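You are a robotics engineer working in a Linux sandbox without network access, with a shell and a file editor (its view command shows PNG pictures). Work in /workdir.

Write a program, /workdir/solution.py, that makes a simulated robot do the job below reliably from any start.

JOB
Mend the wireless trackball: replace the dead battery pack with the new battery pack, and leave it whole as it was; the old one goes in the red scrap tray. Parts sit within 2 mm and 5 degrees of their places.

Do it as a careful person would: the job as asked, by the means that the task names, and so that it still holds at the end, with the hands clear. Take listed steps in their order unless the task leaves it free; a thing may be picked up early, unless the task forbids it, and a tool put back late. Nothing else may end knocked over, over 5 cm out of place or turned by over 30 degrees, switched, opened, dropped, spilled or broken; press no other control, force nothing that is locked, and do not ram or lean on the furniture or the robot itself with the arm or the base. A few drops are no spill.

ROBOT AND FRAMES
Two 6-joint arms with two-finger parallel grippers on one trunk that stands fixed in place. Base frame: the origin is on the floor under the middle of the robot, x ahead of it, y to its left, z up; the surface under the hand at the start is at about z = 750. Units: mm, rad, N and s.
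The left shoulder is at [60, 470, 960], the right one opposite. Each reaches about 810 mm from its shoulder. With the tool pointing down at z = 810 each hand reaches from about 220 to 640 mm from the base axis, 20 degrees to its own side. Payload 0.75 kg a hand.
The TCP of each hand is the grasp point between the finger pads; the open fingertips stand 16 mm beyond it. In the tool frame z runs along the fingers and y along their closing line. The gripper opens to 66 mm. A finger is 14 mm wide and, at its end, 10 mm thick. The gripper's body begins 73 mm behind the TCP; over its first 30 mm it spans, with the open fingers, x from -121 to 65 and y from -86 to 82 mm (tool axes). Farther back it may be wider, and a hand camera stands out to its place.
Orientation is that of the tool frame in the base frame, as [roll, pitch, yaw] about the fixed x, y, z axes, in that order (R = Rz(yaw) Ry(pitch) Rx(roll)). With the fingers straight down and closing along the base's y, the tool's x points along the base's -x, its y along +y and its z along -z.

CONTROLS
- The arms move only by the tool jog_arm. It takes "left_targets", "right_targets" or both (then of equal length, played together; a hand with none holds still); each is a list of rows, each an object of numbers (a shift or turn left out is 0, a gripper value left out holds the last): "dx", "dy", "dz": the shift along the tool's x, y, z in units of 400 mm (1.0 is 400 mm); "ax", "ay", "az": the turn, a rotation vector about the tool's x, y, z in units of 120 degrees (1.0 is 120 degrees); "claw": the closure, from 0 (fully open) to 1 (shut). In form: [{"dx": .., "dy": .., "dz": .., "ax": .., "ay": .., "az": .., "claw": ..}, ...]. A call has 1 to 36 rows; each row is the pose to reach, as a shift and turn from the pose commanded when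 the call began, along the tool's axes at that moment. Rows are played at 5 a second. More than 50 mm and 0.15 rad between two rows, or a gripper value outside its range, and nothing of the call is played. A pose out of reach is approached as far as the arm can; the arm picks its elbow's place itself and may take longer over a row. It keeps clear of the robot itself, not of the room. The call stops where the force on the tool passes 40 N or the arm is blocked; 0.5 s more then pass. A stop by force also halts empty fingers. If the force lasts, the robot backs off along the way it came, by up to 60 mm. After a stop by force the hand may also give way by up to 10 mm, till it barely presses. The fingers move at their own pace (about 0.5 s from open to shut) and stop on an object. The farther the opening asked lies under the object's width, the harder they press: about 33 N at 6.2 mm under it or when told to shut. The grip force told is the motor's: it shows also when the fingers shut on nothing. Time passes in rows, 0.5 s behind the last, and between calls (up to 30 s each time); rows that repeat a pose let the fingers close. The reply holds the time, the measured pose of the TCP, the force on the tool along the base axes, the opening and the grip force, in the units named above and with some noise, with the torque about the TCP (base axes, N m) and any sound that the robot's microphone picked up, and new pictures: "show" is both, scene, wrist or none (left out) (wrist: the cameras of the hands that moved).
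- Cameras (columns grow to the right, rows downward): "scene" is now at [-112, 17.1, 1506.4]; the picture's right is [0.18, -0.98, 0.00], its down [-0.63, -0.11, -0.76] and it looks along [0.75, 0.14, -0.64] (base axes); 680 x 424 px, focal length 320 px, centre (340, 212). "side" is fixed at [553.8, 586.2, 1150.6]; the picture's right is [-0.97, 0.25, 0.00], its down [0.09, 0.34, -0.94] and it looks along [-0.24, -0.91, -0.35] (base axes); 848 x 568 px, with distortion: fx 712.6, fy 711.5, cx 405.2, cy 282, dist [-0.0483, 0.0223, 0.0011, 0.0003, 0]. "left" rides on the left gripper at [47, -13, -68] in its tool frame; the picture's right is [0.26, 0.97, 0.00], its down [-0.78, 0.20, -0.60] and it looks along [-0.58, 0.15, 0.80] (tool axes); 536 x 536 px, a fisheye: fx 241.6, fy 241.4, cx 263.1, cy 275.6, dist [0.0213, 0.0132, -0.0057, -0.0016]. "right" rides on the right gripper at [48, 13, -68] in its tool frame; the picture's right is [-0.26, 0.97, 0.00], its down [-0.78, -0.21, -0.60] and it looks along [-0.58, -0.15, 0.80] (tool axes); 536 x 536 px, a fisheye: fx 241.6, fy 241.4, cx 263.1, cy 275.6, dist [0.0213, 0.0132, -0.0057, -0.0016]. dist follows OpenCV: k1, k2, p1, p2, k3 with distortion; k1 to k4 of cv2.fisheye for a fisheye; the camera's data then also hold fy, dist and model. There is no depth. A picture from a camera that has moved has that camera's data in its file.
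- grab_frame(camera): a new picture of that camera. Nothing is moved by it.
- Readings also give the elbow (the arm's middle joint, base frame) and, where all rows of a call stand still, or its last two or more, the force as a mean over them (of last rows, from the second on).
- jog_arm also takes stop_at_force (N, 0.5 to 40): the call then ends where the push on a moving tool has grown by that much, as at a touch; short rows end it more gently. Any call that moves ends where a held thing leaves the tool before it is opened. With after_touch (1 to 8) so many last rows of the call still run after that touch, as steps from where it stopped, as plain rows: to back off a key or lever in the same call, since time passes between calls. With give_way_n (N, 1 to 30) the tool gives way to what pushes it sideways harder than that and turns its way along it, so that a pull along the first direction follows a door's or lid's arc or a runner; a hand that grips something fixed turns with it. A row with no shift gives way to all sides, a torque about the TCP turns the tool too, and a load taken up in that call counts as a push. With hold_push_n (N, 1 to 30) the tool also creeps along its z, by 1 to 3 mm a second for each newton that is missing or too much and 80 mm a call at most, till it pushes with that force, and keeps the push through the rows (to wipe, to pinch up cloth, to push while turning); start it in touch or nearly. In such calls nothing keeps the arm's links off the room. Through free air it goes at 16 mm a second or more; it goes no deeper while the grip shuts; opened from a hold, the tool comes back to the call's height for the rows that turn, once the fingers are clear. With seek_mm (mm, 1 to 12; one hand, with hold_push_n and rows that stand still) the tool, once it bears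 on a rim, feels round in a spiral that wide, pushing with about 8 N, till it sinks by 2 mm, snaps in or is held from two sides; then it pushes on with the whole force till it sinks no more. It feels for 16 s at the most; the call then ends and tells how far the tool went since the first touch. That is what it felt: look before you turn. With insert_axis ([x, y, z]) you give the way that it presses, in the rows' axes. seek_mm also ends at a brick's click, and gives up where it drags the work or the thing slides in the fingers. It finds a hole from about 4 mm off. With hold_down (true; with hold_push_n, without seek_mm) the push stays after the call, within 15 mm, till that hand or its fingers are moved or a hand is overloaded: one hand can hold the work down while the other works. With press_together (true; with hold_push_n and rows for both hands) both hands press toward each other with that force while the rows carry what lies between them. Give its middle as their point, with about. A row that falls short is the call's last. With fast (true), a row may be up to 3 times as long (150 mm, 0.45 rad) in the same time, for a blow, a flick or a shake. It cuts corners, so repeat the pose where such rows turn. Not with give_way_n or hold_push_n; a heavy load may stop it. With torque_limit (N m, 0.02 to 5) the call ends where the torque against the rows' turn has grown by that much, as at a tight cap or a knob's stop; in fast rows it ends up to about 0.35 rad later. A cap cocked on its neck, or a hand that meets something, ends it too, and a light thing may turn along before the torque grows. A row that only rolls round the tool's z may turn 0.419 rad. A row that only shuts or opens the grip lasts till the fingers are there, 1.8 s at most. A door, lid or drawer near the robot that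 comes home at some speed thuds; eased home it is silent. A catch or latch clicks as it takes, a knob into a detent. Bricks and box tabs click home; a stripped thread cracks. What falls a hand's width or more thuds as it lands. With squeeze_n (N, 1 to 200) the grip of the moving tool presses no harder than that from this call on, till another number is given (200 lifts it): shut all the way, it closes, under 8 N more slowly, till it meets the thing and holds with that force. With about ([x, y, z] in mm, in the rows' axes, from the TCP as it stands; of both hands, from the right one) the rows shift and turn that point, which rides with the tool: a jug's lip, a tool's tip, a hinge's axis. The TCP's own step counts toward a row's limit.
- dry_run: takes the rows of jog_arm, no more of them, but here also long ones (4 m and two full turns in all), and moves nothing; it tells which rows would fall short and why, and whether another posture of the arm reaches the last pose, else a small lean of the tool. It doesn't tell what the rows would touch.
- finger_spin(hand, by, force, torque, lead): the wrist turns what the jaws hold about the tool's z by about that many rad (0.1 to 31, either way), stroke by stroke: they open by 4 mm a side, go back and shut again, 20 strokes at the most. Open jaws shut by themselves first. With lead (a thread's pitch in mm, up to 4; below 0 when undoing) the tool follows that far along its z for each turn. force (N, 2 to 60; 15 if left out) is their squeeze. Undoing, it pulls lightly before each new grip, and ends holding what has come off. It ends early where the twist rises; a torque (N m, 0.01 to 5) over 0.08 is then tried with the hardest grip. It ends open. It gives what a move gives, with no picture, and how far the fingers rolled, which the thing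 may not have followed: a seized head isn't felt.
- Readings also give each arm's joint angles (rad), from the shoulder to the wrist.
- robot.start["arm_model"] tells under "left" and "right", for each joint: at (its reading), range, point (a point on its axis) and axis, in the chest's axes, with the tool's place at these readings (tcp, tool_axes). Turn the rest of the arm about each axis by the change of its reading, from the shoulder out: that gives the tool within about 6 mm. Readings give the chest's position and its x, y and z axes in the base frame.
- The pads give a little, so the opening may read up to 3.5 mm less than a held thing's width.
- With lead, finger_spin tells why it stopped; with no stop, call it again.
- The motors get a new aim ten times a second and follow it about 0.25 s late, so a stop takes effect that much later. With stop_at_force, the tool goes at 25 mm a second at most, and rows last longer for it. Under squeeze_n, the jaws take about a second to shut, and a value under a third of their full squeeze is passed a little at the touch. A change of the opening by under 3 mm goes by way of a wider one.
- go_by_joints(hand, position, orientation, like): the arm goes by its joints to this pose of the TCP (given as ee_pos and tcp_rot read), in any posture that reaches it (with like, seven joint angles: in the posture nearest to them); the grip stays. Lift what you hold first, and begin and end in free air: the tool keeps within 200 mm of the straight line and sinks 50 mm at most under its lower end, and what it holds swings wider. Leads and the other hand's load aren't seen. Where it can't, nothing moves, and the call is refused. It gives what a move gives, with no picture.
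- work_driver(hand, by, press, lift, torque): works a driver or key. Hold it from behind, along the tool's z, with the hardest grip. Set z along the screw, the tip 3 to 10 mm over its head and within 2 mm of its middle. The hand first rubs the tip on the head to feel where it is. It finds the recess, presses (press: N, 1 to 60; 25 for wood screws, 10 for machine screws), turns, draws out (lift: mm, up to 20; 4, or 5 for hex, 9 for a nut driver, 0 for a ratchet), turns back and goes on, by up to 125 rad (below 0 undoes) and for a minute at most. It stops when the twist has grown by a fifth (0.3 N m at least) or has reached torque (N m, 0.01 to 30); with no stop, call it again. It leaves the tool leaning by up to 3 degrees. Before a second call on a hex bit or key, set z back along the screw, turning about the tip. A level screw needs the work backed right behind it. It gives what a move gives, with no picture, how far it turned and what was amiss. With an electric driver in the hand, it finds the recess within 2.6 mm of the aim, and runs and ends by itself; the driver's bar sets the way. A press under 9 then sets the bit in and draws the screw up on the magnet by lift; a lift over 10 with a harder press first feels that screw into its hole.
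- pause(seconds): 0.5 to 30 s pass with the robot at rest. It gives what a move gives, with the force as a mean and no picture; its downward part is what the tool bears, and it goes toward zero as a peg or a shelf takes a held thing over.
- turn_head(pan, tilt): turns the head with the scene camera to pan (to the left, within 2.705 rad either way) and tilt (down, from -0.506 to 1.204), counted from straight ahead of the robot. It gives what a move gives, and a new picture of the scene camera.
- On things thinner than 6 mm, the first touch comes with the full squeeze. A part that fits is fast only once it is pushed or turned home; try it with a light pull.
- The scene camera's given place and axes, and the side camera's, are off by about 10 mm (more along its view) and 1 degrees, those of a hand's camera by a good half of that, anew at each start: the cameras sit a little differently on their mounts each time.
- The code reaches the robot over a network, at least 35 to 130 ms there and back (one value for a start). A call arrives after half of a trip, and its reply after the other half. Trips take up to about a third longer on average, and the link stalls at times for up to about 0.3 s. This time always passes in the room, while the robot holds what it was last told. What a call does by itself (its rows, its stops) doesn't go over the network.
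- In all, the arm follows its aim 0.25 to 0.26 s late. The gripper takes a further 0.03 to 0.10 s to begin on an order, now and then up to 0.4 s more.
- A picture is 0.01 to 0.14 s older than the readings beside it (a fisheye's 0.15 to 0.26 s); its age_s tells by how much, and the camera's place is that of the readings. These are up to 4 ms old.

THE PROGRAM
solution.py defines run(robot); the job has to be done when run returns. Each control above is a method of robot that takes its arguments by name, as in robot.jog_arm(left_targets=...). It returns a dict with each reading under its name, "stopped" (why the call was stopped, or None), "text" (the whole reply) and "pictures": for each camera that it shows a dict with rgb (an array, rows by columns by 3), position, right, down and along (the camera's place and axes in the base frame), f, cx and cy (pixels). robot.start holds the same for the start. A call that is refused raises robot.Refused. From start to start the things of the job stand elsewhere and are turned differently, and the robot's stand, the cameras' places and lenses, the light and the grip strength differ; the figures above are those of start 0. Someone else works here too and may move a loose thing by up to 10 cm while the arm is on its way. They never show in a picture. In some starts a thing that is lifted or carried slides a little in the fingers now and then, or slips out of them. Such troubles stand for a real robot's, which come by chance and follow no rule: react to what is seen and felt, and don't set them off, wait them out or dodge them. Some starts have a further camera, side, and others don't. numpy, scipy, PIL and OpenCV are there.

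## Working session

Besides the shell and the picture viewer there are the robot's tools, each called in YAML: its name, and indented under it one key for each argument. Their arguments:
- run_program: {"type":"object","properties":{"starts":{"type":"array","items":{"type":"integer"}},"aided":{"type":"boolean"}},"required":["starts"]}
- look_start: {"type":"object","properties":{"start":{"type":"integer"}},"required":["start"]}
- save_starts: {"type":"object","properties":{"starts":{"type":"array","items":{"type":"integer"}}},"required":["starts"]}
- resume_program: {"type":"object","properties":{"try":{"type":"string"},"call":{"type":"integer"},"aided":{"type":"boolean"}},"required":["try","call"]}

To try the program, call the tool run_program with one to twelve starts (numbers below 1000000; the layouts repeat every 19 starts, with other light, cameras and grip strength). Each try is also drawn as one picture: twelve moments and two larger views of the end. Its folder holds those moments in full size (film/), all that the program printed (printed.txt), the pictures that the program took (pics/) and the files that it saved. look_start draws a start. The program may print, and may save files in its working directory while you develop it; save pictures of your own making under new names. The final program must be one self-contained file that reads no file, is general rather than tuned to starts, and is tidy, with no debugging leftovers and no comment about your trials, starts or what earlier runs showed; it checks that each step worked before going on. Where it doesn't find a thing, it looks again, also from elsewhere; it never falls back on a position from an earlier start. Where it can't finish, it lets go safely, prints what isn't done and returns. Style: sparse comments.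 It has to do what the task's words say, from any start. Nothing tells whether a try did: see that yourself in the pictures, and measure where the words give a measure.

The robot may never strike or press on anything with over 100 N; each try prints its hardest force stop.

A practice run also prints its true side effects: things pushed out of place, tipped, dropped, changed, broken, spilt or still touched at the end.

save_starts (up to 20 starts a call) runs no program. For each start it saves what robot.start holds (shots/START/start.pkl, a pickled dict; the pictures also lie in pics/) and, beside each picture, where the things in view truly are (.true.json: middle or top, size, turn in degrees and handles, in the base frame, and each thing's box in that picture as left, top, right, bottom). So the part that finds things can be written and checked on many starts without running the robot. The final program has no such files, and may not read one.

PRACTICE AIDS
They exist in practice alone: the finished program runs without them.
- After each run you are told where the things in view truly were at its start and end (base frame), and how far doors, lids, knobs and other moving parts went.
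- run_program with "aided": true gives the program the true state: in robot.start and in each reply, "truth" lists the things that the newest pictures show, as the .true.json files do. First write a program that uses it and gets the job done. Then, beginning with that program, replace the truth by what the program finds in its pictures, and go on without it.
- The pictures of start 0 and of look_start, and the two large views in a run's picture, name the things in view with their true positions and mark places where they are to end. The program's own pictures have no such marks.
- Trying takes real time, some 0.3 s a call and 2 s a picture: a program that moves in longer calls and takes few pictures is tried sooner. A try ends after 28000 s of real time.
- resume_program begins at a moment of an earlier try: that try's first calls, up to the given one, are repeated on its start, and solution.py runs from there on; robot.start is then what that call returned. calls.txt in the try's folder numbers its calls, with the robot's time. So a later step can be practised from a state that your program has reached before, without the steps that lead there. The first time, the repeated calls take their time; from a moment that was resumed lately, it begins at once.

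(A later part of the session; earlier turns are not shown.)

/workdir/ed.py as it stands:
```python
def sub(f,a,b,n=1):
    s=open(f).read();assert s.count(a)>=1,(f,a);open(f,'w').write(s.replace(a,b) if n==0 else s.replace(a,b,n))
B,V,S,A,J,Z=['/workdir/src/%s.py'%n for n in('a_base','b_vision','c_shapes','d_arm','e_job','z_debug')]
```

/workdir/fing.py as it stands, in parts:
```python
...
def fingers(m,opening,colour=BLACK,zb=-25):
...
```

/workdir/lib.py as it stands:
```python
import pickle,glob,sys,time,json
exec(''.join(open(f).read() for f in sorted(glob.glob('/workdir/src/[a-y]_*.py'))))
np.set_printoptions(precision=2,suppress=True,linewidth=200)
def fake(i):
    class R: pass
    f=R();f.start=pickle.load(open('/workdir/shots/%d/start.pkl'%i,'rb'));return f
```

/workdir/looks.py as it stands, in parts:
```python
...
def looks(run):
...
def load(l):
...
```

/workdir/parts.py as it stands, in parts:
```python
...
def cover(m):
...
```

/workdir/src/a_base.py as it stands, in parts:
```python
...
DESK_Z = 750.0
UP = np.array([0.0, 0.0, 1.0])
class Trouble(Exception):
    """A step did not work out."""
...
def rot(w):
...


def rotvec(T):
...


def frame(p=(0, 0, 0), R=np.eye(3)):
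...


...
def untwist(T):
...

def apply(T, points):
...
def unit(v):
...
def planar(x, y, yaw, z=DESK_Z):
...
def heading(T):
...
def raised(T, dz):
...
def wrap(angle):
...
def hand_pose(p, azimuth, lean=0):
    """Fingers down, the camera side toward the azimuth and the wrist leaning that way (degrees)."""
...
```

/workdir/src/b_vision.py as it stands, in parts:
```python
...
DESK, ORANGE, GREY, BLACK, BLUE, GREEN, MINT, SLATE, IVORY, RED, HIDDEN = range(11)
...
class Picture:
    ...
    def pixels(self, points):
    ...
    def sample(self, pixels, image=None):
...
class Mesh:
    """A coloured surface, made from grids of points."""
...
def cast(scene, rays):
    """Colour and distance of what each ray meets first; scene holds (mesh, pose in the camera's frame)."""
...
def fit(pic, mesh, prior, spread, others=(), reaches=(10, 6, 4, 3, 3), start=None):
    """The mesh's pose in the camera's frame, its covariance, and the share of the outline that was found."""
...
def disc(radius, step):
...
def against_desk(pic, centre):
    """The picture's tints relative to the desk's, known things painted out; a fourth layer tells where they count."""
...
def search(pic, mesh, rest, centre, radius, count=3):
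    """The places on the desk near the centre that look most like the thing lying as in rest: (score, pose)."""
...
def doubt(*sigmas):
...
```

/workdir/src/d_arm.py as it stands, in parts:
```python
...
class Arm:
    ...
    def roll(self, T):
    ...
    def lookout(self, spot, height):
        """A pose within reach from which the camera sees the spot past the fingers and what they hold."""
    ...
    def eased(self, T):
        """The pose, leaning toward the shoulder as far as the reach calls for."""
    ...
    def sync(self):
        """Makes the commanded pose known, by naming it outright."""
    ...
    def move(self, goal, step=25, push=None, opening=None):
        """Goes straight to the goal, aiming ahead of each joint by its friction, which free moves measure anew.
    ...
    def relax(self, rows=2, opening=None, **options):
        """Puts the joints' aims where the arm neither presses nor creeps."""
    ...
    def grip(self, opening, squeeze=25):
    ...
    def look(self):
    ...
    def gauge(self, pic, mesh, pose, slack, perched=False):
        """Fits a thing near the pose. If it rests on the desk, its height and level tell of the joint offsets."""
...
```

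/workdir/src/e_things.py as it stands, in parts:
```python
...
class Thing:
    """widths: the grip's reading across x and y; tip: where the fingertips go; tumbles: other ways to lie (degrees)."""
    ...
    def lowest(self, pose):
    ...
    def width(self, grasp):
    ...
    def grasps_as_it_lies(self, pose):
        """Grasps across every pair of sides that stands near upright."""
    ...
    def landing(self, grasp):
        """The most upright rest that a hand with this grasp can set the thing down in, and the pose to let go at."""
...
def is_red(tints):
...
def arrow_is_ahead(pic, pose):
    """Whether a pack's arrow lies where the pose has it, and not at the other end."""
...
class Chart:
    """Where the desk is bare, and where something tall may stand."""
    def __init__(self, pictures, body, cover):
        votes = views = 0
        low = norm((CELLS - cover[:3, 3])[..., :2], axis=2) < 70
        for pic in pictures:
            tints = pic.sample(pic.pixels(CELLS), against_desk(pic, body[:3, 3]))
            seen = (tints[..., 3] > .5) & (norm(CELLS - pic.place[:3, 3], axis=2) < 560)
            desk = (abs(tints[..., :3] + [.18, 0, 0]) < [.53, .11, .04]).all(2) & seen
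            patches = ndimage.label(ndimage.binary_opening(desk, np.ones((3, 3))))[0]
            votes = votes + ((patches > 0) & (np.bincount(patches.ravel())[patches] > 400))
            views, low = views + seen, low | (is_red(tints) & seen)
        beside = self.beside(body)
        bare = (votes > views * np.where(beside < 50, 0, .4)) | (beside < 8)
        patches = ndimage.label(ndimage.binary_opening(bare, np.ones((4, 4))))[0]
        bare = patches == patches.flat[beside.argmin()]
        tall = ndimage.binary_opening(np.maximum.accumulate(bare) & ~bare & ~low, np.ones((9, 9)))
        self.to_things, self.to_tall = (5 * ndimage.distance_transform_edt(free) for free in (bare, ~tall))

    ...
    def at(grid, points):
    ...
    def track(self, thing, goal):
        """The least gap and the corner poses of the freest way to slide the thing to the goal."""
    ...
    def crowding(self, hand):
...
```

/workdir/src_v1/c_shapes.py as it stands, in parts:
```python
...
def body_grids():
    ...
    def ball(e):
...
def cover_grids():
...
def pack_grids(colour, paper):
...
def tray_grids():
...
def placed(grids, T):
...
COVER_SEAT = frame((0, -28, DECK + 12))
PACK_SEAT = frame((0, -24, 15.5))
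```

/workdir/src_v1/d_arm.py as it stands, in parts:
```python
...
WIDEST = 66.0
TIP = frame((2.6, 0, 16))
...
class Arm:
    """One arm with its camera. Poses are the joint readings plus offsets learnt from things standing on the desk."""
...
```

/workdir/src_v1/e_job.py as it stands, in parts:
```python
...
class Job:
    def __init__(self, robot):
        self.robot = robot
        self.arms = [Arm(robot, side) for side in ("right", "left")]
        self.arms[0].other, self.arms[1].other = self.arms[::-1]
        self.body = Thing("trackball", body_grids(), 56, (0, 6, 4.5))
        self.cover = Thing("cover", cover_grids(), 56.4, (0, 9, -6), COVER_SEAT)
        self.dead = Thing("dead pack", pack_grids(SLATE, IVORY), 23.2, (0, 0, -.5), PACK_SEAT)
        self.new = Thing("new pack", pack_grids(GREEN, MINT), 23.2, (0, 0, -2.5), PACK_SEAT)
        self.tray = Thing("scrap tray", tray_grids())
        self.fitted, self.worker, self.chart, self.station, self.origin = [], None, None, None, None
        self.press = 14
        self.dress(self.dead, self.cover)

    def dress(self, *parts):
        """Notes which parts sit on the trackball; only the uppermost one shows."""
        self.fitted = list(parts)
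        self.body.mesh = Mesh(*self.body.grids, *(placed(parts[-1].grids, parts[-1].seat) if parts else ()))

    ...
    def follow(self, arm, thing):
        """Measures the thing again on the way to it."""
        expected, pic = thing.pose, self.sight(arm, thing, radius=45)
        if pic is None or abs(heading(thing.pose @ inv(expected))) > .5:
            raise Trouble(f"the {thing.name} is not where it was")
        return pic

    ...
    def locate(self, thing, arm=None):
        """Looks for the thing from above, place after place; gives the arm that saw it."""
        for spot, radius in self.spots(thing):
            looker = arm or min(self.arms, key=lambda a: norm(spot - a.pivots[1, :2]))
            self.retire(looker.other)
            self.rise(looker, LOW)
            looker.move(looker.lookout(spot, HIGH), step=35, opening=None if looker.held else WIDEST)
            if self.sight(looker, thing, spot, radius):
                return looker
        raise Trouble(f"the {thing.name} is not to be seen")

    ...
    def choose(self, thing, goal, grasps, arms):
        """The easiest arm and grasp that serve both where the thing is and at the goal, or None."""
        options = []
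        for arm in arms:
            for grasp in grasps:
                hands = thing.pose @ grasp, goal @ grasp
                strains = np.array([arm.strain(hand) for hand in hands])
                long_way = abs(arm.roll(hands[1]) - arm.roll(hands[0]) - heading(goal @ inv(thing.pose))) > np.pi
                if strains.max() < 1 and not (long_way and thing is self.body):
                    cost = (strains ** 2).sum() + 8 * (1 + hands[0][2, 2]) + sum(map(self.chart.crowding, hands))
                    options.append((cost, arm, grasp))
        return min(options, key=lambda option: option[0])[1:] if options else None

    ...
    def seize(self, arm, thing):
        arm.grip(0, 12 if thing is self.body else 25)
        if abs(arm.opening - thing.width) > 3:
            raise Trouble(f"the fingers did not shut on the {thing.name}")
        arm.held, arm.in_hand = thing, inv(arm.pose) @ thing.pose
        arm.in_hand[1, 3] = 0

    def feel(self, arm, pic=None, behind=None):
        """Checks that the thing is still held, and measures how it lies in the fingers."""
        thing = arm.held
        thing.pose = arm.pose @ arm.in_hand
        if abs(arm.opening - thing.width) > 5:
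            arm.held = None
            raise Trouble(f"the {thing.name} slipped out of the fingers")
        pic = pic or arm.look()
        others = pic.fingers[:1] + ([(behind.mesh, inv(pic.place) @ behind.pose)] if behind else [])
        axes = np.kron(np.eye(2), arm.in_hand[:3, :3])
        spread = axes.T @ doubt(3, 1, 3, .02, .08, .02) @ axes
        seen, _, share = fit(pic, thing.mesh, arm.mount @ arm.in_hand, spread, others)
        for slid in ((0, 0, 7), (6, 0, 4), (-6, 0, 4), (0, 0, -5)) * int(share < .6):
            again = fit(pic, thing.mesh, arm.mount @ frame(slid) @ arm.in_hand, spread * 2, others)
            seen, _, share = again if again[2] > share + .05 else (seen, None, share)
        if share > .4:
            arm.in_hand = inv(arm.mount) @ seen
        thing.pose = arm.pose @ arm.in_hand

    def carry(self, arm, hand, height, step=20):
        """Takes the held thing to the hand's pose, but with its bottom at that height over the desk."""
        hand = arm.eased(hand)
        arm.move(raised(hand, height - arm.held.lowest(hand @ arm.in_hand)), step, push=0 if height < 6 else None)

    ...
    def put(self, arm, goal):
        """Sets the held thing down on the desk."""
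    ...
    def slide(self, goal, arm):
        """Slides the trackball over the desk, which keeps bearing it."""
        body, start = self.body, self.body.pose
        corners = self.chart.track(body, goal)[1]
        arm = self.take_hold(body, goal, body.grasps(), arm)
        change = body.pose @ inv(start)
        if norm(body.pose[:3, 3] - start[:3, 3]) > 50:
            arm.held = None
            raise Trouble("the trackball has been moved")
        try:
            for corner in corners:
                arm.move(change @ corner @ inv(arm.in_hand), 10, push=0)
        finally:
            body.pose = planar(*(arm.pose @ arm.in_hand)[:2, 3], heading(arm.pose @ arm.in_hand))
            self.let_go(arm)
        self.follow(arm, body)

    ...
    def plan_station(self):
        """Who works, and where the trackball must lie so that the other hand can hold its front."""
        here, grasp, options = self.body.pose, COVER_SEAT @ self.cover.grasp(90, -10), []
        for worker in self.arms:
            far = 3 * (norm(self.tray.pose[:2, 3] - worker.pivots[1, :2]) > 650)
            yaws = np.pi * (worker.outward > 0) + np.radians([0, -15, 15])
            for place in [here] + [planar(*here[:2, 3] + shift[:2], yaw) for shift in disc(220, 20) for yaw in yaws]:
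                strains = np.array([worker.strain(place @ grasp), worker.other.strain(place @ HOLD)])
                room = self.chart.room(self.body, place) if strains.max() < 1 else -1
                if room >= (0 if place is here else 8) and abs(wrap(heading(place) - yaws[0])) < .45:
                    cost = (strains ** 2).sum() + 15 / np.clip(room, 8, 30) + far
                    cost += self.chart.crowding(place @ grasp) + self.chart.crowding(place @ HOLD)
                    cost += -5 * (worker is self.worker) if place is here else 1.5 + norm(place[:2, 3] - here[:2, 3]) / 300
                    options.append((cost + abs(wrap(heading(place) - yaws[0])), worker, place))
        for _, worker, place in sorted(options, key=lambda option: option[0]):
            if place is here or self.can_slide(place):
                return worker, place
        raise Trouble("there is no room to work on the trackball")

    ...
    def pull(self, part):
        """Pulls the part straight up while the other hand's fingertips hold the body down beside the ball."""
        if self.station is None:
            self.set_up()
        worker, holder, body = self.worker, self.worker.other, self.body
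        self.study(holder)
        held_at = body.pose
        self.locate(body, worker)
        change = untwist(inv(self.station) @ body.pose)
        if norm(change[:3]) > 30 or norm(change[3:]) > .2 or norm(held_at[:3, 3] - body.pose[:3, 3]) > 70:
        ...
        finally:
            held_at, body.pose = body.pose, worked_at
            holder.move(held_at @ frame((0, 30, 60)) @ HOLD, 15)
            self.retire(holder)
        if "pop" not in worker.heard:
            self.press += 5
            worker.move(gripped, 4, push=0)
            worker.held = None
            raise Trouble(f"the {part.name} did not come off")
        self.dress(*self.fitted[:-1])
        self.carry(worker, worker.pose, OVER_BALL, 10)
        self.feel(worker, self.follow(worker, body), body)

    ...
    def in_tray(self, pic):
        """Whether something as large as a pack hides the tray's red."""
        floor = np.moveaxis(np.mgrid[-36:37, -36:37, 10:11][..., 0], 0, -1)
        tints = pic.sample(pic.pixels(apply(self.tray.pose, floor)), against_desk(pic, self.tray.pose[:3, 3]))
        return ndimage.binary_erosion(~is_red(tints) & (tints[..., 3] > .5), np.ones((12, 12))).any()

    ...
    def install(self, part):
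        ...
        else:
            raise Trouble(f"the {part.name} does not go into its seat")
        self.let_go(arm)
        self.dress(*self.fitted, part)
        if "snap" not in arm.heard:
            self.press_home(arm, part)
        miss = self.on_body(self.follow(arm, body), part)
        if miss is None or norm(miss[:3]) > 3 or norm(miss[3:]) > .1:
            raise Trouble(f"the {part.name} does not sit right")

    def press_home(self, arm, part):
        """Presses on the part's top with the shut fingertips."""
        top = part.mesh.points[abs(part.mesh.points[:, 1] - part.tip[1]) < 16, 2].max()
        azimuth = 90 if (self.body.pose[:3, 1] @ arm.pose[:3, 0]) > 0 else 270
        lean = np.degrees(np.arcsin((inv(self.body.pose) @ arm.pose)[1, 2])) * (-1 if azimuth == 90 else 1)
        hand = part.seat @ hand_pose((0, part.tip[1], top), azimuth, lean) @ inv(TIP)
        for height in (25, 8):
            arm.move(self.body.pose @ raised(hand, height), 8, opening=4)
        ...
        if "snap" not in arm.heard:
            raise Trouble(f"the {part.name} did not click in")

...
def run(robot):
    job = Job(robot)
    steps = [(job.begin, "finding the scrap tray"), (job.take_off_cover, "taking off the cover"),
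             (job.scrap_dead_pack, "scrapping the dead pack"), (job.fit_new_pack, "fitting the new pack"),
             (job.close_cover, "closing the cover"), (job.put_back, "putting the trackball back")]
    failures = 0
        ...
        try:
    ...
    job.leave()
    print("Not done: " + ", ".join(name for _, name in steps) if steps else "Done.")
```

View /workdir/v/a.png

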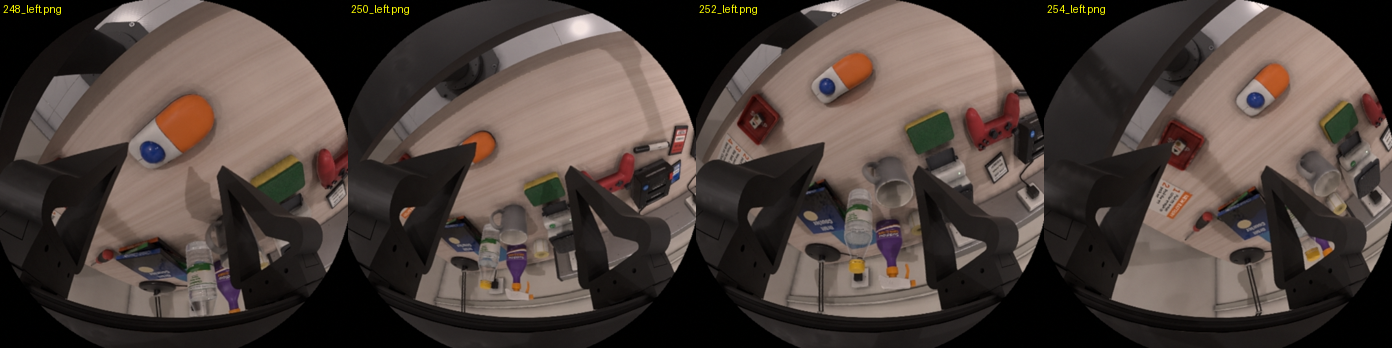

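```bash
cd /workdir && python3 - <<'E'
from looks import *
for run,t0,t1,body in (('027_start16',366,375,planar(333.8,109,np.radians(-177.8))),):
  L=[l for l in looks(run) if t0<l['t']<t1]
  for l in L:
    pic=load(l);ti=against_desk(pic,body[:3,3]);P=np.array([[333.8+d,109,750] for d in range(30,75,7)])
    print(pic.sample(pic.pixels(P),ti)[:,:3].T.round(2).tolist().__repr__().replace('0000000','')[:0],*pic.sample(pic.pixels(P),ti)[:,:3].T)
E
```

```text
 [-0.57 -0.72 -0.52 -0.4  -0.09 -0.06 -0.02] [1.31 1.23 0.15 0.14 0.07 0.06 0.05] [ 0.09  0.05 -0.03 -0.02 -0.01 -0.01 -0.01]
 [-0.62 -0.58 -0.45 -0.32 -0.08 -0.05 -0.01] [1.3  0.52 0.12 0.11 0.06 0.05 0.04] [ 0.08 -0.04 -0.01 -0.02 -0.01 -0.01 -0.  ]
 [-0.99 -0.78 -0.47 -0.4  -0.13 -0.08 -0.02] [0.45 0.25 0.22 0.21 0.1  0.07 0.03] [-0.07 -0.03 -0.03 -0.04 -0.02 -0.01 -0.01]
 [ 0.01 -0.39 -0.48 -0.37 -0.07 -0.03 -0.01] [-0.11  0.04  0.13  0.15  0.07  0.05  0.03] [ 0.02 -0.01 -0.04 -0.03 -0.01 -0.   -0.  ]
```

```bash
cd /workdir && python3 - <<'E'
from ed import *
T='src/e_things.py'
sub(T,"""            desk = (abs(tints[..., :3] + [.18, 0, 0]) < [.53, .11, .04]).all(2) & seen
""","""            shade = np.maximum(-tints[..., :1], 0)
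            desk = (abs(tints[..., :3] + [.18, 0, 0]) < [.53, .11, .04] + shade * [0, .35, .05]).all(2) & seen
""")
sub(T,"| (beside < 8)\n","| (beside < np.where(views == 0, 25, 8))\n")
sub('ed.py',"('a_base','b_vision','c_shapes','d_arm','e_job','z_debug')]","('a_base','b_vision','c_shapes','d_arm','f_job','z_debug')];T='/workdir/src/e_things.py'")
E
cat > src/f_job.py <<'E'
# ---------------------------------------------------------------- the job

HOLD = hand_pose((0, 10, 35.5), 90, 55) @ frame((-7.6, 0, -16))
HIGH, LOW, OVER_BALL, OVER_TRAY = 250, 130, 54, 28
TRAY_FLOOR = 4


class Job:
    def __init__(self, robot):
        self.robot = robot
        self.arms = [Arm(robot, side) for side in ("right", "left")]
        self.arms[0].other, self.arms[1].other = self.arms[::-1]
        self.body = Thing("trackball", body_grids(), [56], (0, 6, 4.5))
        self.cover = Thing("cover", cover_grids(), [56.4], (0, 9, -6), COVER_SEAT, [(-90, 0, 0), (180, 0, 0)])
        tumbles = [(180, 0, 0), (90, 0, 0), (-90, 0, 0), (0, 90, 0), (0, -90, 0)]
        self.dead = Thing("dead pack", pack_grids(SLATE, IVORY), [23.2, 33.2], (0, 0, -.5), PACK_SEAT, tumbles)
        self.new = Thing("new pack", pack_grids(GREEN, MINT), [23.2, 33.2], (0, 0, -2.5), PACK_SEAT, tumbles)
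        self.tray = Thing("scrap tray", tray_grids())
        self.worker = self.witness = self.chart = self.station = self.origin = None
        self.press = 14
        self.dress(self.dead, self.cover)
        self.all_fast()

    def dress(self, *parts):
        """Notes which parts sit on the trackball; only the uppermost one shows."""
        self.fitted = list(parts)
        self.body.mesh = Mesh(*self.body.grids, *(placed(parts[-1].grids, parts[-1].seat) if parts else ()))

    def all_fast(self):
        self.arms[0].clicks, self.arms[1].clicks = len(self.fitted), 0

    @property
    def fast(self):
        """How many parts are clicked in, going by the snaps and pops heard."""
        return sum(arm.clicks for arm in self.arms)

    def holder_of(self, thing):
        return next((arm for arm in self.arms if arm.held is thing), None)

    def rise(self, arm, height):
        missing = DESK_Z + height - arm.pose[2, 3]
        if missing > 5:
            arm.move(arm.eased(raised(arm.pose, missing)), step=15)

    def retire(self, arm):
        if norm(arm.pose[:3, 3] - arm.home[:3, 3]) > 60:
            self.rise(arm, LOW)
            arm.move(arm.home, step=35, opening=None if arm.held else WIDEST)

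    def hover(self, arm, spot, height):
        """Goes to where the spot can be seen, and takes a picture."""
        self.retire(arm.other)
        self.rise(arm, LOW - 40)
        if self.chart and self.chart.crowding(arm.lookout(spot, height)) > .3:
            height = max(height, LOW + 45)
        arm.move(arm.lookout(spot, height), step=35, opening=None if arm.held else WIDEST)
        return arm.look()

    # ------------------------------------------------------------ finding

    def plausible(self, pose):
        near = min(norm(pose[:2, 3] - arm.pivots[1, :2]) for arm in self.arms) < 700
        return near and (self.chart is None or self.chart.at(self.chart.to_tall, pose[None, :3, 3])[0] > 8)

    def guesses(self, pic, thing, centre, radius):
        """Poses near the centre that look like the thing, the best first."""
        rests = thing.rests if thing.fallen else thing.rests[:1]
        found = sorted((entry for rest in rests for entry in search(pic, thing.mesh, rest, centre, radius)),
                       key=lambda entry: -entry[0])
        return [pose for score, pose in found if score > max(.25, found[0][0] - .3) and self.plausible(pose)][:6]

    def mark_surroundings(self, arm, pic, part, centre):
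        """Adds to the picture's scene what a fallen part may lie on."""
        for thing in (self.body, self.tray):
            if part.fallen and norm(thing.pose[:2, 3] - centre[:2]) < 200 and self.sight(arm, thing, pic, radius=50):
                pic.scene.append((thing.mesh, inv(pic.place) @ thing.pose))

    def sight(self, arm, thing, pic, centre=None, radius=130):
        """Measures the thing in the picture: where it is expected, or else wherever it is near the centre."""
        tries = [] if thing.pose is None else [arm.gauge(pic, thing.mesh, thing.pose, 5, thing.perched)]
        if centre is None:
            centre, tries = thing.pose[:3, 3], [tries[0]._replace(share=tries[0].share + .15)]
        if not tries or tries[0].share < .9:
            for pose in self.guesses(pic, thing, centre, radius):
                tries.append(arm.gauge(pic, thing.mesh, pose, 8))
                if thing.fallen:
                    for tilt in np.vstack([np.eye(3)[:2], -np.eye(3)[:2], np.zeros(3)]):
                        perch = frame(pose[:3, 3] + 8 * UP, rot(.4 * tilt) @ pose[:3, :3])
                        found = arm.gauge(pic, thing.mesh, perch, 8, True)
                        tries.append(found._replace(share=found.share - .1))
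                elif thing.pose is not None:
                    tries.append(arm.gauge(pic, thing.mesh, frame(pose[:3, 3], thing.pose[:3, :3]), 8))
        best = max(tries, key=lambda found: found.share, default=None)
        if best is None or best.share < .57:
            return False
        _, thing.pose, thing.perched, arm.bias, arm.unsure = best
        pic.place = arm.pose @ inv(arm.mount)
        if thing in (self.new, self.dead) and thing.pose[2, 2] > .7 and not arrow_is_ahead(pic, thing.pose):
            thing.pose = thing.pose @ planar(0, 0, np.pi, 0)
        return True

    def follow(self, arm, thing):
        """Measures the thing again on the way to it."""
        expected, pic = thing.pose, arm.look()
        self.mark_surroundings(arm, pic, thing, expected[:3, 3])
        if not self.sight(arm, thing, pic, radius=45) or norm(rotvec(thing.pose @ inv(expected))) > .5:
            raise Trouble(f"the {thing.name} is not where it was")
        return pic

    def spots(self, thing):
        """Where to look, and how far round: its last place, what the head's camera shows, then all of the desk."""
        if thing.pose is not None:
            for shift in [(0, 0), (0, 90), (0, -90)][:3 if thing.fallen else 1]:
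                yield thing.pose[:2, 3] + shift, 150
        pic = Picture(self.robot.turn_head(pan=0, tilt=1.0)["pictures"]["scene"])
        for pose in self.guesses(pic, thing, np.array([380.0, 0]), 330)[:3]:
            yield pose[:2, 3], 80
        for y in (0, -200, 200):
            for x in (330, 480):
                yield np.array([x, y]), 220

    def locate(self, thing, arm=None):
        """Looks for the thing from high up, place after place, and makes sure from nearer; gives the arm that saw it."""
        for spot, radius in self.spots(thing):
            looker = arm or min(self.arms, key=lambda a: norm(spot - a.pivots[1, :2]))
            pic = self.hover(looker, spot, HIGH)
            self.mark_surroundings(looker, pic, thing, spot)
            if thing.seat is None:
                places = [thing.pose] if self.sight(looker, thing, pic, spot, radius) else []
            else:
                places = self.guesses(pic, thing, spot, radius)
            while places:
                place = places[0][:3, 3]
                pic = self.hover(looker, place, LOW)
                self.mark_surroundings(looker, pic, thing, place)
                if self.sight(looker, thing, pic, place, 50):
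                    return looker
                places = [pose for pose in places if norm(pose[:3, 3] - place) > 40]
        raise Trouble(f"the {thing.name} is not to be seen")

    def survey(self, arm):
        pictures = []
        for shift, height in (((0, 0), LOW), ((-20, 130), HIGH), ((90, 0), HIGH), ((-20, -130), HIGH)):
            pic = self.hover(arm, self.body.pose[:2, 3] + shift, height)
            pic.scene.append((self.body.blank, inv(pic.place) @ self.body.pose))
            pictures.append(pic)
        self.chart = Chart(pictures, self.body.pose, (self.body if self.cover in self.fitted else self.cover).pose)

    def is_seated(self, part):
        miss = untwist(inv(self.body.pose @ part.seat) @ part.pose)
        return norm(miss[:2]) < 3.5 and abs(miss[2]) < 5 and norm(miss[3:]) < .25

    def check_seat(self, arm, part):
        """Makes sure that the part just let go of shows in its seat."""
        pic = self.follow(arm, self.body)
        bare = Mesh(*self.body.grids), inv(pic.place) @ self.body.pose
        seen, _, share = fit(pic, part.mesh, bare[1] @ part.seat, doubt(3, 3, 3, .05, .05, .08), [*pic.scene, bare])
        part.pose = pic.place @ seen
        if share < .45 or not self.is_seated(part):
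            self.dress(*self.fitted[:-1])
            part.fallen = True
            raise Trouble(f"the {part.name} does not sit right")

    def in_tray(self, pic):
        """Whether something as large as a pack hides the tray's red."""
        floor = np.moveaxis(np.mgrid[-36:37, -36:37, 10:11][..., 0], 0, -1)
        tints = pic.sample(pic.pixels(apply(self.tray.pose, floor)), against_desk(pic, self.tray.pose[:3, 3]))
        return ndimage.binary_erosion(~is_red(tints) & (tints[..., 3] > .5), np.ones((12, 12))).any()

    # ------------------------------------------------------------ planning

    def obstruction(self, thing, grasp):
        """How deep the open fingers would run into the trackball or the tray."""
        eye = inv(thing.pose @ grasp @ frame((0, 0, -200)))
        half = thing.width(grasp) / 2
        tips = np.array([(x, side * (half + out), 216) for x in (-2.4, 7.6) for side in (1, -1) for out in (1, 10)])
        scene = [(other.mesh, eye @ other.pose) for other in (self.body, self.tray)]
        return max((norm(tips, axis=1) - cast(scene, unit(tips))[1]).max(), 0)

    def choose(self, thing, grasps, goal=None, extra=lambda grasp: 0):
        """The easiest arm and grasp that serve both where the thing is and at the goal, or None."""
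        options, goal = [], thing.pose if goal is None else goal
        for arm in self.arms:
            for grasp in grasps:
                hands = thing.pose @ grasp, goal @ grasp
                strains = np.array([arm.strain(hand) for hand in hands])
                long_way = abs(arm.roll(hands[1]) - arm.roll(hands[0]) - heading(goal @ inv(thing.pose))) > np.pi
                if strains.max() < 1 and not (long_way and thing is self.body):
                    cost = (strains ** 2).sum() + 8 * (1 + hands[0][2, 2]) + sum(map(self.chart.crowding, hands))
                    options.append((cost + norm(untwist(inv(arm.pose) @ hands[0]) / np.repeat([1500, 15], 3))
                                    + extra(grasp), arm, grasp))
        return min(options, key=lambda option: option[0])[1:] if options else None

    def fitting_grasps(self, part):
        """The cover is held with the camera toward the ball, since it would else hide the trackball."""
        return part.grasps(10, (90,) if part is self.cover else (90, 270))

    def suits_seat(self, arm):
        """Whether the held part can go into its seat as it lies in the fingers."""
        part, grasp = arm.held, arm.grasp
        _, along, height = (grasp @ TIP)[:3, 3] - part.tip
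        return (abs(grasp[0, 1]) > .95 and grasp[2, 2] < -.75 and grasp[1, 2] > -.33 and -3.2 < height < 6.5
                and abs(along) < 10 and (part is not self.cover or grasp[1, 0] > 0)
                and arm.strain(self.body.pose @ part.seat @ grasp) < 1.15)

    def next_grips(self, arm, rest):
        """The arms and grasps that could go on with the held part once it lies as in rest."""
        part = arm.held
        if part is self.dead:
            return [(arm.other, grasp) for grasp in part.grasps_as_it_lies(rest)[2::5]]
        if rest[2, 2] < .5:
            grasps = [grasp for grasp in part.grasps_as_it_lies(rest) if part.landing(grasp)[0][2, 2] > rest[2, 2] + .5]
            return [(taker, grasp) for taker in self.arms for grasp in grasps]
        return [(taker, grasp) for taker in self.arms for grasp in self.fitting_grasps(part)[::2]
                if taker.strain(self.body.pose @ part.seat @ grasp) < .9]

    def free_place(self, arm, rest, release):
        """Where on bare desk near the trackball, out of the holding hand's way, the held part is best put."""
        part, body, chart, options = arm.held, self.body.pose, self.chart, []
        beside, now = Chart.beside(body), heading(arm.pose @ arm.in_hand @ inv(release))
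        for shift in disc(240, 15):
            for turn in np.arange(-4, 4) * np.pi / 4:
                place = planar(*body[:2, 3] + shift[:2], now + turn)
                room = chart.room(part, place @ rest, beside)
                strain = arm.strain(place @ release @ arm.grasp) if room > 5 else 1
                if strain < .9:
                    x, y, _ = apply(inv(body), place[:3, 3])
                    cost = 30 / min(room, 35) + strain ** 2 + norm(shift) / 300 + abs(turn) / 5
                    cost += chart.crowding(place @ release @ arm.grasp) + 2 * (y > 0 and abs(x) < 80)
                    options.append((cost, place))
        if not options:
            raise Trouble(f"there is no room for the {part.name}")
        grips, best = self.next_grips(arm, rest), (np.inf, None)
        for cost, place in sorted(options, key=lambda option: option[0]):
            if cost < best[0]:
                hands = [(taker, place @ rest @ grasp) for taker, grasp in grips]
                later = min((taker.strain(hand) + chart.crowding(hand) for taker, hand in hands), default=0)
                best = min(best, (cost + later ** 2 + 5 * (later > .8), place), key=lambda option: option[0])
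        return best[1]

    def can_slide(self, goal):
        return self.chart.track(self.body, goal)[0] > 6 and self.choose(self.body, self.body.grasps(), goal)

    def plan_station(self):
        """Who works, and where the trackball must lie so that the other hand can hold its front."""
        here, grasp, options = self.body.pose, COVER_SEAT @ self.cover.grasp(90, -10), []
        for worker in self.arms:
            far = 3 * (norm(self.tray.pose[:2, 3] - worker.pivots[1, :2]) > 650)
            yaws = np.pi * (worker.outward > 0) + np.radians([0, -15, 15])
            for place in [here] + [planar(*here[:2, 3] + shift[:2], yaw) for shift in disc(220, 20) for yaw in yaws]:
                strains = np.array([worker.strain(place @ grasp), worker.other.strain(place @ HOLD)])
                askew = abs(wrap(heading(place) - yaws[0]))
                if strains.max() < (1 if place is here else .85) and askew < .45:
                    room = self.chart.room(self.body, place)
                    cost = (strains ** 2).sum() + 15 / np.clip(room, 8, 30) + far + askew
                    cost += self.chart.crowding(place @ grasp) + self.chart.crowding(place @ HOLD)
                    if place is here:
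                        options.append((cost - 5 * (worker is self.worker), worker, place))
                    elif room > 8:
                        options.append((cost + 1.5 + norm(place[:2, 3] - here[:2, 3]) / 300, worker, place))
        for _, worker, place in sorted(options, key=lambda option: option[0]):
            if place is here or self.can_slide(place):
                return worker, place
        raise Trouble("there is no room to work on the trackball")

    # ------------------------------------------------------------ handling

    def close_in(self, arm, thing, grasp, opening):
        """Brings the fingers down to the grasp, measuring on the way."""
        self.retire(arm.other)
        arm.move(arm.eased(raised(thing.pose @ grasp, 100)), step=30)
        self.follow(arm, thing)
        for height, step in ((45, 15), (16, 8)):
            arm.move(raised(thing.pose @ grasp, height), step, opening=opening)
            self.follow(arm, thing)
        for _ in range(2):
            if norm((arm.pose - thing.pose @ grasp)[:2, 3]) > 3:
                arm.move(raised(thing.pose @ grasp, 16), 4)
                self.follow(arm, thing)
        arm.move(raised(thing.pose @ grasp, 4), 4)
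        for _ in range(2):
            arm.move(thing.pose @ grasp, 2, push=0)
            if abs((arm.pose - thing.pose @ grasp)[2, 3]) < 1.5:
                break

    def seize(self, arm, thing, grasp):
        arm.grip(0, 12 if thing is self.body else 25)
        if abs(arm.opening - thing.width(grasp)) > 3:
            thing.fallen = thing.seat is not None and thing not in self.fitted
            raise Trouble(f"the fingers did not shut on the {thing.name}")
        arm.held, arm.in_hand = thing, inv(arm.pose) @ thing.pose
        arm.in_hand[1, 3] = 0

    def take_hold(self, thing, seer, arm, grasp):
        if arm is not seer:
            expected = thing.pose
            self.locate(thing, arm)
            if norm(rotvec(thing.pose @ inv(expected))) > .5:
                raise Trouble(f"the {thing.name} is not as it was")
        self.close_in(arm, thing, grasp, thing.width(grasp) + 14)
        self.seize(arm, thing, grasp)

    def feel(self, arm, pic=None, behind=None):
        """Checks that the thing is still held, and measures how it lies in the fingers."""
        thing = arm.held
        if abs(arm.opening - thing.width(arm.grasp)) > 5:
            raise Trouble(f"the {thing.name} slipped in the fingers")
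        pic = pic or arm.look()
        others = pic.scene[:1] + ([(behind.mesh, inv(pic.place) @ behind.pose)] if behind else [])
        axes = np.kron(np.eye(2), arm.in_hand[:3, :3])
        spread = axes.T @ doubt(3, 1, 3, .02, .08, .02) @ axes
        seen, _, share = fit(pic, thing.mesh, arm.mount @ arm.in_hand, spread, others)
        for slid in ((0, 0, 7), (6, 0, 4), (-6, 0, 4), (0, 0, -5)) * int(share < .7):
            again = fit(pic, thing.mesh, arm.mount @ frame(slid) @ arm.in_hand, spread * 2, others)
            seen, _, share = again if again[2] > share + .05 else (seen, None, share)
        if share > .4:
            arm.in_hand = inv(arm.mount) @ seen
        thing.pose = arm.pose @ arm.in_hand

    def carry(self, arm, hand, height, step=20):
        """Takes the held thing to the hand's pose, but with its bottom at that height over the desk."""
        hand = arm.eased(hand)
        arm.move(raised(hand, height - arm.held.lowest(hand @ arm.in_hand)), step, push=0 if height < 6 else None)

    def let_go(self, arm):
        arm.held = None
        arm.grip(max(arm.opening + 10, 32))
        self.rise(arm, 75)

    def lower_and_let_go(self, arm):
        """Goes straight down until the held thing rests on something."""
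        goal = arm.pose
        while arm.pose[2, 3] - goal[2, 3] < 7 and apply(goal @ TIP, (0, 0, 0))[2] > DESK_Z + 4:
            goal = raised(goal, -7)
            arm.move(arm.eased(goal), 4, push=0)
        self.let_go(arm)

    def slide(self, goal, seer):
        """Slides the trackball over the desk, which keeps bearing it."""
        body, start = self.body, self.body.pose
        corners = self.chart.track(body, goal)[1]
        arm, grasp = self.choose(body, body.grasps(), goal)
        self.take_hold(body, seer, arm, grasp)
        change = body.pose @ inv(start)
        if norm(body.pose[:3, 3] - start[:3, 3]) > 40 or abs(heading(change)) > .2:
            raise Trouble("the trackball has been moved")
        for corner in corners:
            arm.move(change @ corner @ arm.grasp, 10, push=0)
        body.pose = planar(*(arm.pose @ arm.in_hand)[:2, 3], heading(arm.pose @ arm.in_hand))
        self.let_go(arm)
        self.follow(arm, body)

    def set_up(self):
        arm = self.locate(self.body, self.worker)
        self.survey(arm)
        if self.origin is None:
            self.origin, self.witness = self.body.pose, arm
        self.worker, place = self.plan_station()
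        if place is not self.body.pose:
            self.slide(place, arm)
        elif arm is self.worker:
            self.station = place

    def pull(self, part):
        """Pulls the part straight up while the other hand's fingertips hold the body down beside the ball."""
        worker, holder, body = self.worker, self.worker.other, self.body
        self.locate(body, holder)
        held_at = body.pose
        self.locate(body, worker)
        change = untwist(inv(self.station) @ body.pose)
        if norm(change[:3]) > 30 or norm(change[3:]) > .2 or norm(held_at[:3, 3] - body.pose[:3, 3]) > 60:
            self.station = None
            raise Trouble("the trackball has been moved")
        grasp = part.grasp(90, -10)
        self.close_in(worker, body, part.seat @ grasp, part.widths[0] + 9.5)
        part.pose, worked_at = body.pose @ part.seat, body.pose
        self.seize(worker, part, grasp)
        body.pose, gripped = held_at, worker.pose
        try:
            for shift, step in (((0, 60, 55), 35), ((0, 12, 22), 12)):
                holder.move(body.pose @ frame(shift) @ HOLD, step, opening=36)
                self.follow(holder, body)
            holder.move(body.pose @ raised(HOLD, 7), 6)
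            holder.move(body.pose @ HOLD, 3, push=self.press)
            worker.move(raised(gripped, 24), 3, push=0)
        finally:
            body.pose = worked_at
            if norm(holder.pose[:3, 3] - held_at[:3, 3]) < 200:
                holder.move(raised(holder.pose @ frame((0, 0, -35)), 40), 15)
            self.retire(holder)
        fitted = self.fitted
        self.dress(*fitted[:-1])
        if self.fast >= len(fitted) and worker.gauge(worker.look(), body.mesh, body.pose, 3).share < .6:
            self.dress(*fitted)
            self.press += 4
            raise Trouble(f"the {part.name} did not come off")
        self.all_fast()
        self.carry(worker, worker.pose, OVER_BALL, 10)
        self.feel(worker, self.follow(worker, body), body)

    def pick_up(self, part):
        """Finds a loose part and lifts it: held for its seat if that can be done, else so as to get it upright."""
        seer = self.locate(part)
        if part.fallen and (self.is_seated(part) or self.fast > len(self.fitted)):
            part.fallen = part.perched = False
            return self.dress(*self.fitted, part)
        choice = None
        if part is not self.dead and part.pose[2, 2] > .99 and not part.perched:
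            choice = self.choose(part, self.fitting_grasps(part), self.body.pose @ part.seat,
                                 lambda grasp: self.obstruction(part, grasp) * part.fallen)
        if choice is None:
            wish = 0 if part is self.dead else 6
            choice = self.choose(part, part.grasps_as_it_lies(part.pose),
                                 extra=lambda grasp: self.obstruction(part, grasp) - wish * part.landing(grasp)[0][2, 2])
            if choice is None:
                raise Trouble(f"no hand reaches the {part.name}")
            self.survey(choice[0])
            seer = None
        arm, grasp = choice
        self.take_hold(part, seer, arm, grasp)
        self.carry(arm, arm.pose, OVER_BALL, 10)
        self.feel(arm)

    def set_aside(self, arm):
        """Puts the held part down on the desk, as far upright as the hand can turn it."""
        part = arm.held
        rest, release = part.landing(arm.grasp)
        place = self.free_place(arm, rest, release)
        self.carry(arm, place @ release @ arm.grasp, OVER_BALL)
        self.feel(arm)
        self.carry(arm, place @ release @ arm.grasp, 8, 10)
        self.feel(arm)
        self.carry(arm, place @ release @ arm.grasp, -.5, 3)
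        self.let_go(arm)
        part.pose, part.perched, part.fallen = place @ rest, False, True
        self.follow(arm, part)
        part.fallen = part.perched or part.pose[2, 2] < .99

    def lay_in_tray(self, arm):
        def over_tray(turn):
            return planar(*self.tray.pose[:2, 3], now + turn) @ release @ arm.grasp

        release = self.dead.landing(arm.grasp)[1]
        now = heading(arm.pose @ arm.in_hand @ inv(release))
        turn = min(np.arange(-3, 3, .25), key=lambda turn: abs(turn) / 6 + arm.strain(arm.eased(over_tray(turn))))
        if arm.strain(arm.eased(over_tray(turn))) > 1:
            return self.set_aside(arm)
        self.carry(arm, over_tray(turn), OVER_BALL + 20)
        self.feel(arm)
        if not self.sight(arm, self.tray, arm.look()):
            self.locate(self.tray, arm)
        self.carry(arm, over_tray(turn), OVER_TRAY, 12)
        self.feel(arm, self.follow(arm, self.tray), self.tray)
        self.carry(arm, over_tray(turn), TRAY_FLOOR, 5)
        self.let_go(arm)
        self.dead.pose, self.dead.fallen = self.tray.pose, True

    def lower_into_seat(self, arm):
        part, body = arm.held, self.body

        def hand(height, back=0.0):
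            return body.pose @ frame((0, -back, height)) @ part.seat @ arm.grasp

        def approach(height, back, step):
            arm.move(hand(height, back), step)
            self.feel(arm, self.follow(arm, body), body)

        self.carry(arm, hand(0), OVER_BALL + 10)
        self.feel(arm)
        if not self.sight(arm, body, arm.look()):
            self.locate(body, arm)
        back = 5 * (part is self.cover)
        approach(40, back, 10)
        for _ in range(3):
            approach(18, back, 6)
            if not self.suits_seat(arm):
                break
            approach(7, back / 3, 4)
            for _ in range(2):
                if norm((arm.pose - hand(7, back / 8))[:2, 3]) > 1:
                    approach(7, back / 8, 1)
            arm.move(hand(0), 2, push=12)
            arm.relax()
            if self.fast <= len(self.fitted):
                self.feel(arm, self.follow(arm, body), body)
            if self.fast > len(self.fitted) or self.is_seated(part):
                self.let_go(arm)
                part.fallen = part.perched = False
                return self.dress(*self.fitted, part)
        self.carry(arm, arm.pose, OVER_BALL, 10)
        self.survey_holding = True
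        self.set_aside(arm)

    def press_home(self, part):
        """Presses on the part's top with the shut fingertips until it clicks."""
        top = part.mesh.points[abs(part.mesh.points[:, 1] - part.tip[1]) < 16, 2].max()
        grasps = [part.seat @ hand_pose((0, part.tip[1], top), azimuth, lean) @ inv(TIP)
                  for azimuth in (90, 270) for lean in range(-30, 31, 10)]
        choice = self.choose(self.body, grasps)
        if choice is None:
            raise Trouble(f"no hand reaches the {part.name}")
        arm, grasp = choice
        if arm.pose[2, 3] > DESK_Z + LOW + 20:
            self.locate(self.body, arm)
        self.check_seat(arm, part)
        self.close_in(arm, self.body, grasp, 4)
        for force in (18, 28):
            if self.fast < len(self.fitted):
                arm.move(self.body.pose @ grasp, 3, push=force)
        arm.move(raised(arm.pose, 45), 10)
        if self.fast < len(self.fitted):
            self.dress(*self.fitted[:-1])
            self.take_hold(part, arm, *self.choose(part, self.fitting_grasps(part)))
            raise Trouble(f"the {part.name} did not click in")

    # ------------------------------------------------------------ steps: one action a call; True once nothing is left

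    def begin(self):
        for arm in self.arms:
            arm.sync()
        for arm in self.arms:
            self.retire(arm)
        return bool(self.locate(self.tray))

    def remove(self, part):
        if self.station is None:
            self.set_up()
        else:
            self.pull(part)

    def take_off_cover(self):
        arm = self.holder_of(self.cover)
        if self.cover in self.fitted:
            self.remove(self.cover)
        elif arm:
            self.set_aside(arm)
        elif self.cover.fallen:
            self.pick_up(self.cover)
        else:
            return True

    def scrap_dead_pack(self):
        arm = self.holder_of(self.dead)
        if self.dead in self.fitted:
            self.remove(self.dead)
        elif arm:
            self.lay_in_tray(arm)
        elif self.in_tray(self.locate(self.tray).look()):
            return True
        else:
            self.pick_up(self.dead)

    def install(self, part):
        arm = self.holder_of(part)
        if part in self.fitted:
            if self.fast >= len(self.fitted):
                self.all_fast()
                return True
            self.press_home(self.fitted[-1])
        elif arm is None:
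            self.pick_up(part)
        elif self.suits_seat(arm):
            self.lower_into_seat(arm)
        else:
            self.set_aside(arm)

    def put_back(self):
        """Slides the trackball to where it was found, or as near as there is room."""
        self.locate(self.body, self.witness)
        change = untwist(inv(self.origin) @ self.body.pose)
        if norm(change[:3]) < 25 and norm(change[3:]) < .15:
            return True
        self.survey(self.witness)
        gain = norm(change[:3]) + 200 * norm(change[3:]) - 25
        places = [frame(shift) @ self.origin for shift in sorted(disc(min(gain, 100), 10), key=norm)]
        place = next((place for place in places if self.can_slide(place)), None)
        if place is None:
            return True
        self.slide(place, self.witness)

    def recover(self):
        """Takes stock of the hands: a part that is well held stays so; all else is let go of where it is borne."""
        for arm in self.arms:
            thing = arm.held
            if thing is self.body or thing in self.fitted:
                if thing in self.fitted and thing.pose[2, 3] < (arm.pose @ arm.in_hand)[2, 3] - 3:
                    arm.move(thing.pose @ arm.grasp, 4, push=0)
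                self.let_go(arm)
            elif thing and abs(arm.opening - thing.width(arm.grasp)) > 5:
                thing.pose, thing.fallen, thing.perched = arm.pose @ arm.in_hand, True, True
                if arm.opening > 8:
                    self.lower_and_let_go(arm)
                arm.held = None
            if arm.held is None and arm.pose[2, 3] < DESK_Z + 70:
                self.let_go(arm)

    def leave(self):
        """Puts down what is still held and takes the hands away."""
        for arm in self.arms:
            for action in (self.set_aside, self.lower_and_let_go, self.retire):
                if arm.held or action == self.retire:
                    self.attempt(lambda: action(arm), "leaving")

    def attempt(self, action, name):
        try:
            return action()
        except (Trouble, self.robot.Refused) as trouble:
            print(f"While {name}: {trouble}")
            if action != self.recover:
                self.attempt(self.recover, "recovering")


def run(robot):
    job = Job(robot)
    steps = [(job.begin, "finding the scrap tray"), (job.take_off_cover, "taking off the cover"),
             (job.scrap_dead_pack, "scrapping the dead pack"), (lambda: job.install(job.new), "fitting the new pack"),
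             (lambda: job.install(job.cover), "closing the cover"), (job.put_back, "putting the trackball back"),
             (lambda: job.install(job.cover), "checking the cover")]
    while steps and any(job.attempt(*steps[0]) for _ in range(18)):
        steps.pop(0)
    job.leave()
    print("Not done: " + ", ".join(name for _, name in steps) if steps else "Done.")
E
```

```text
(no output)
```

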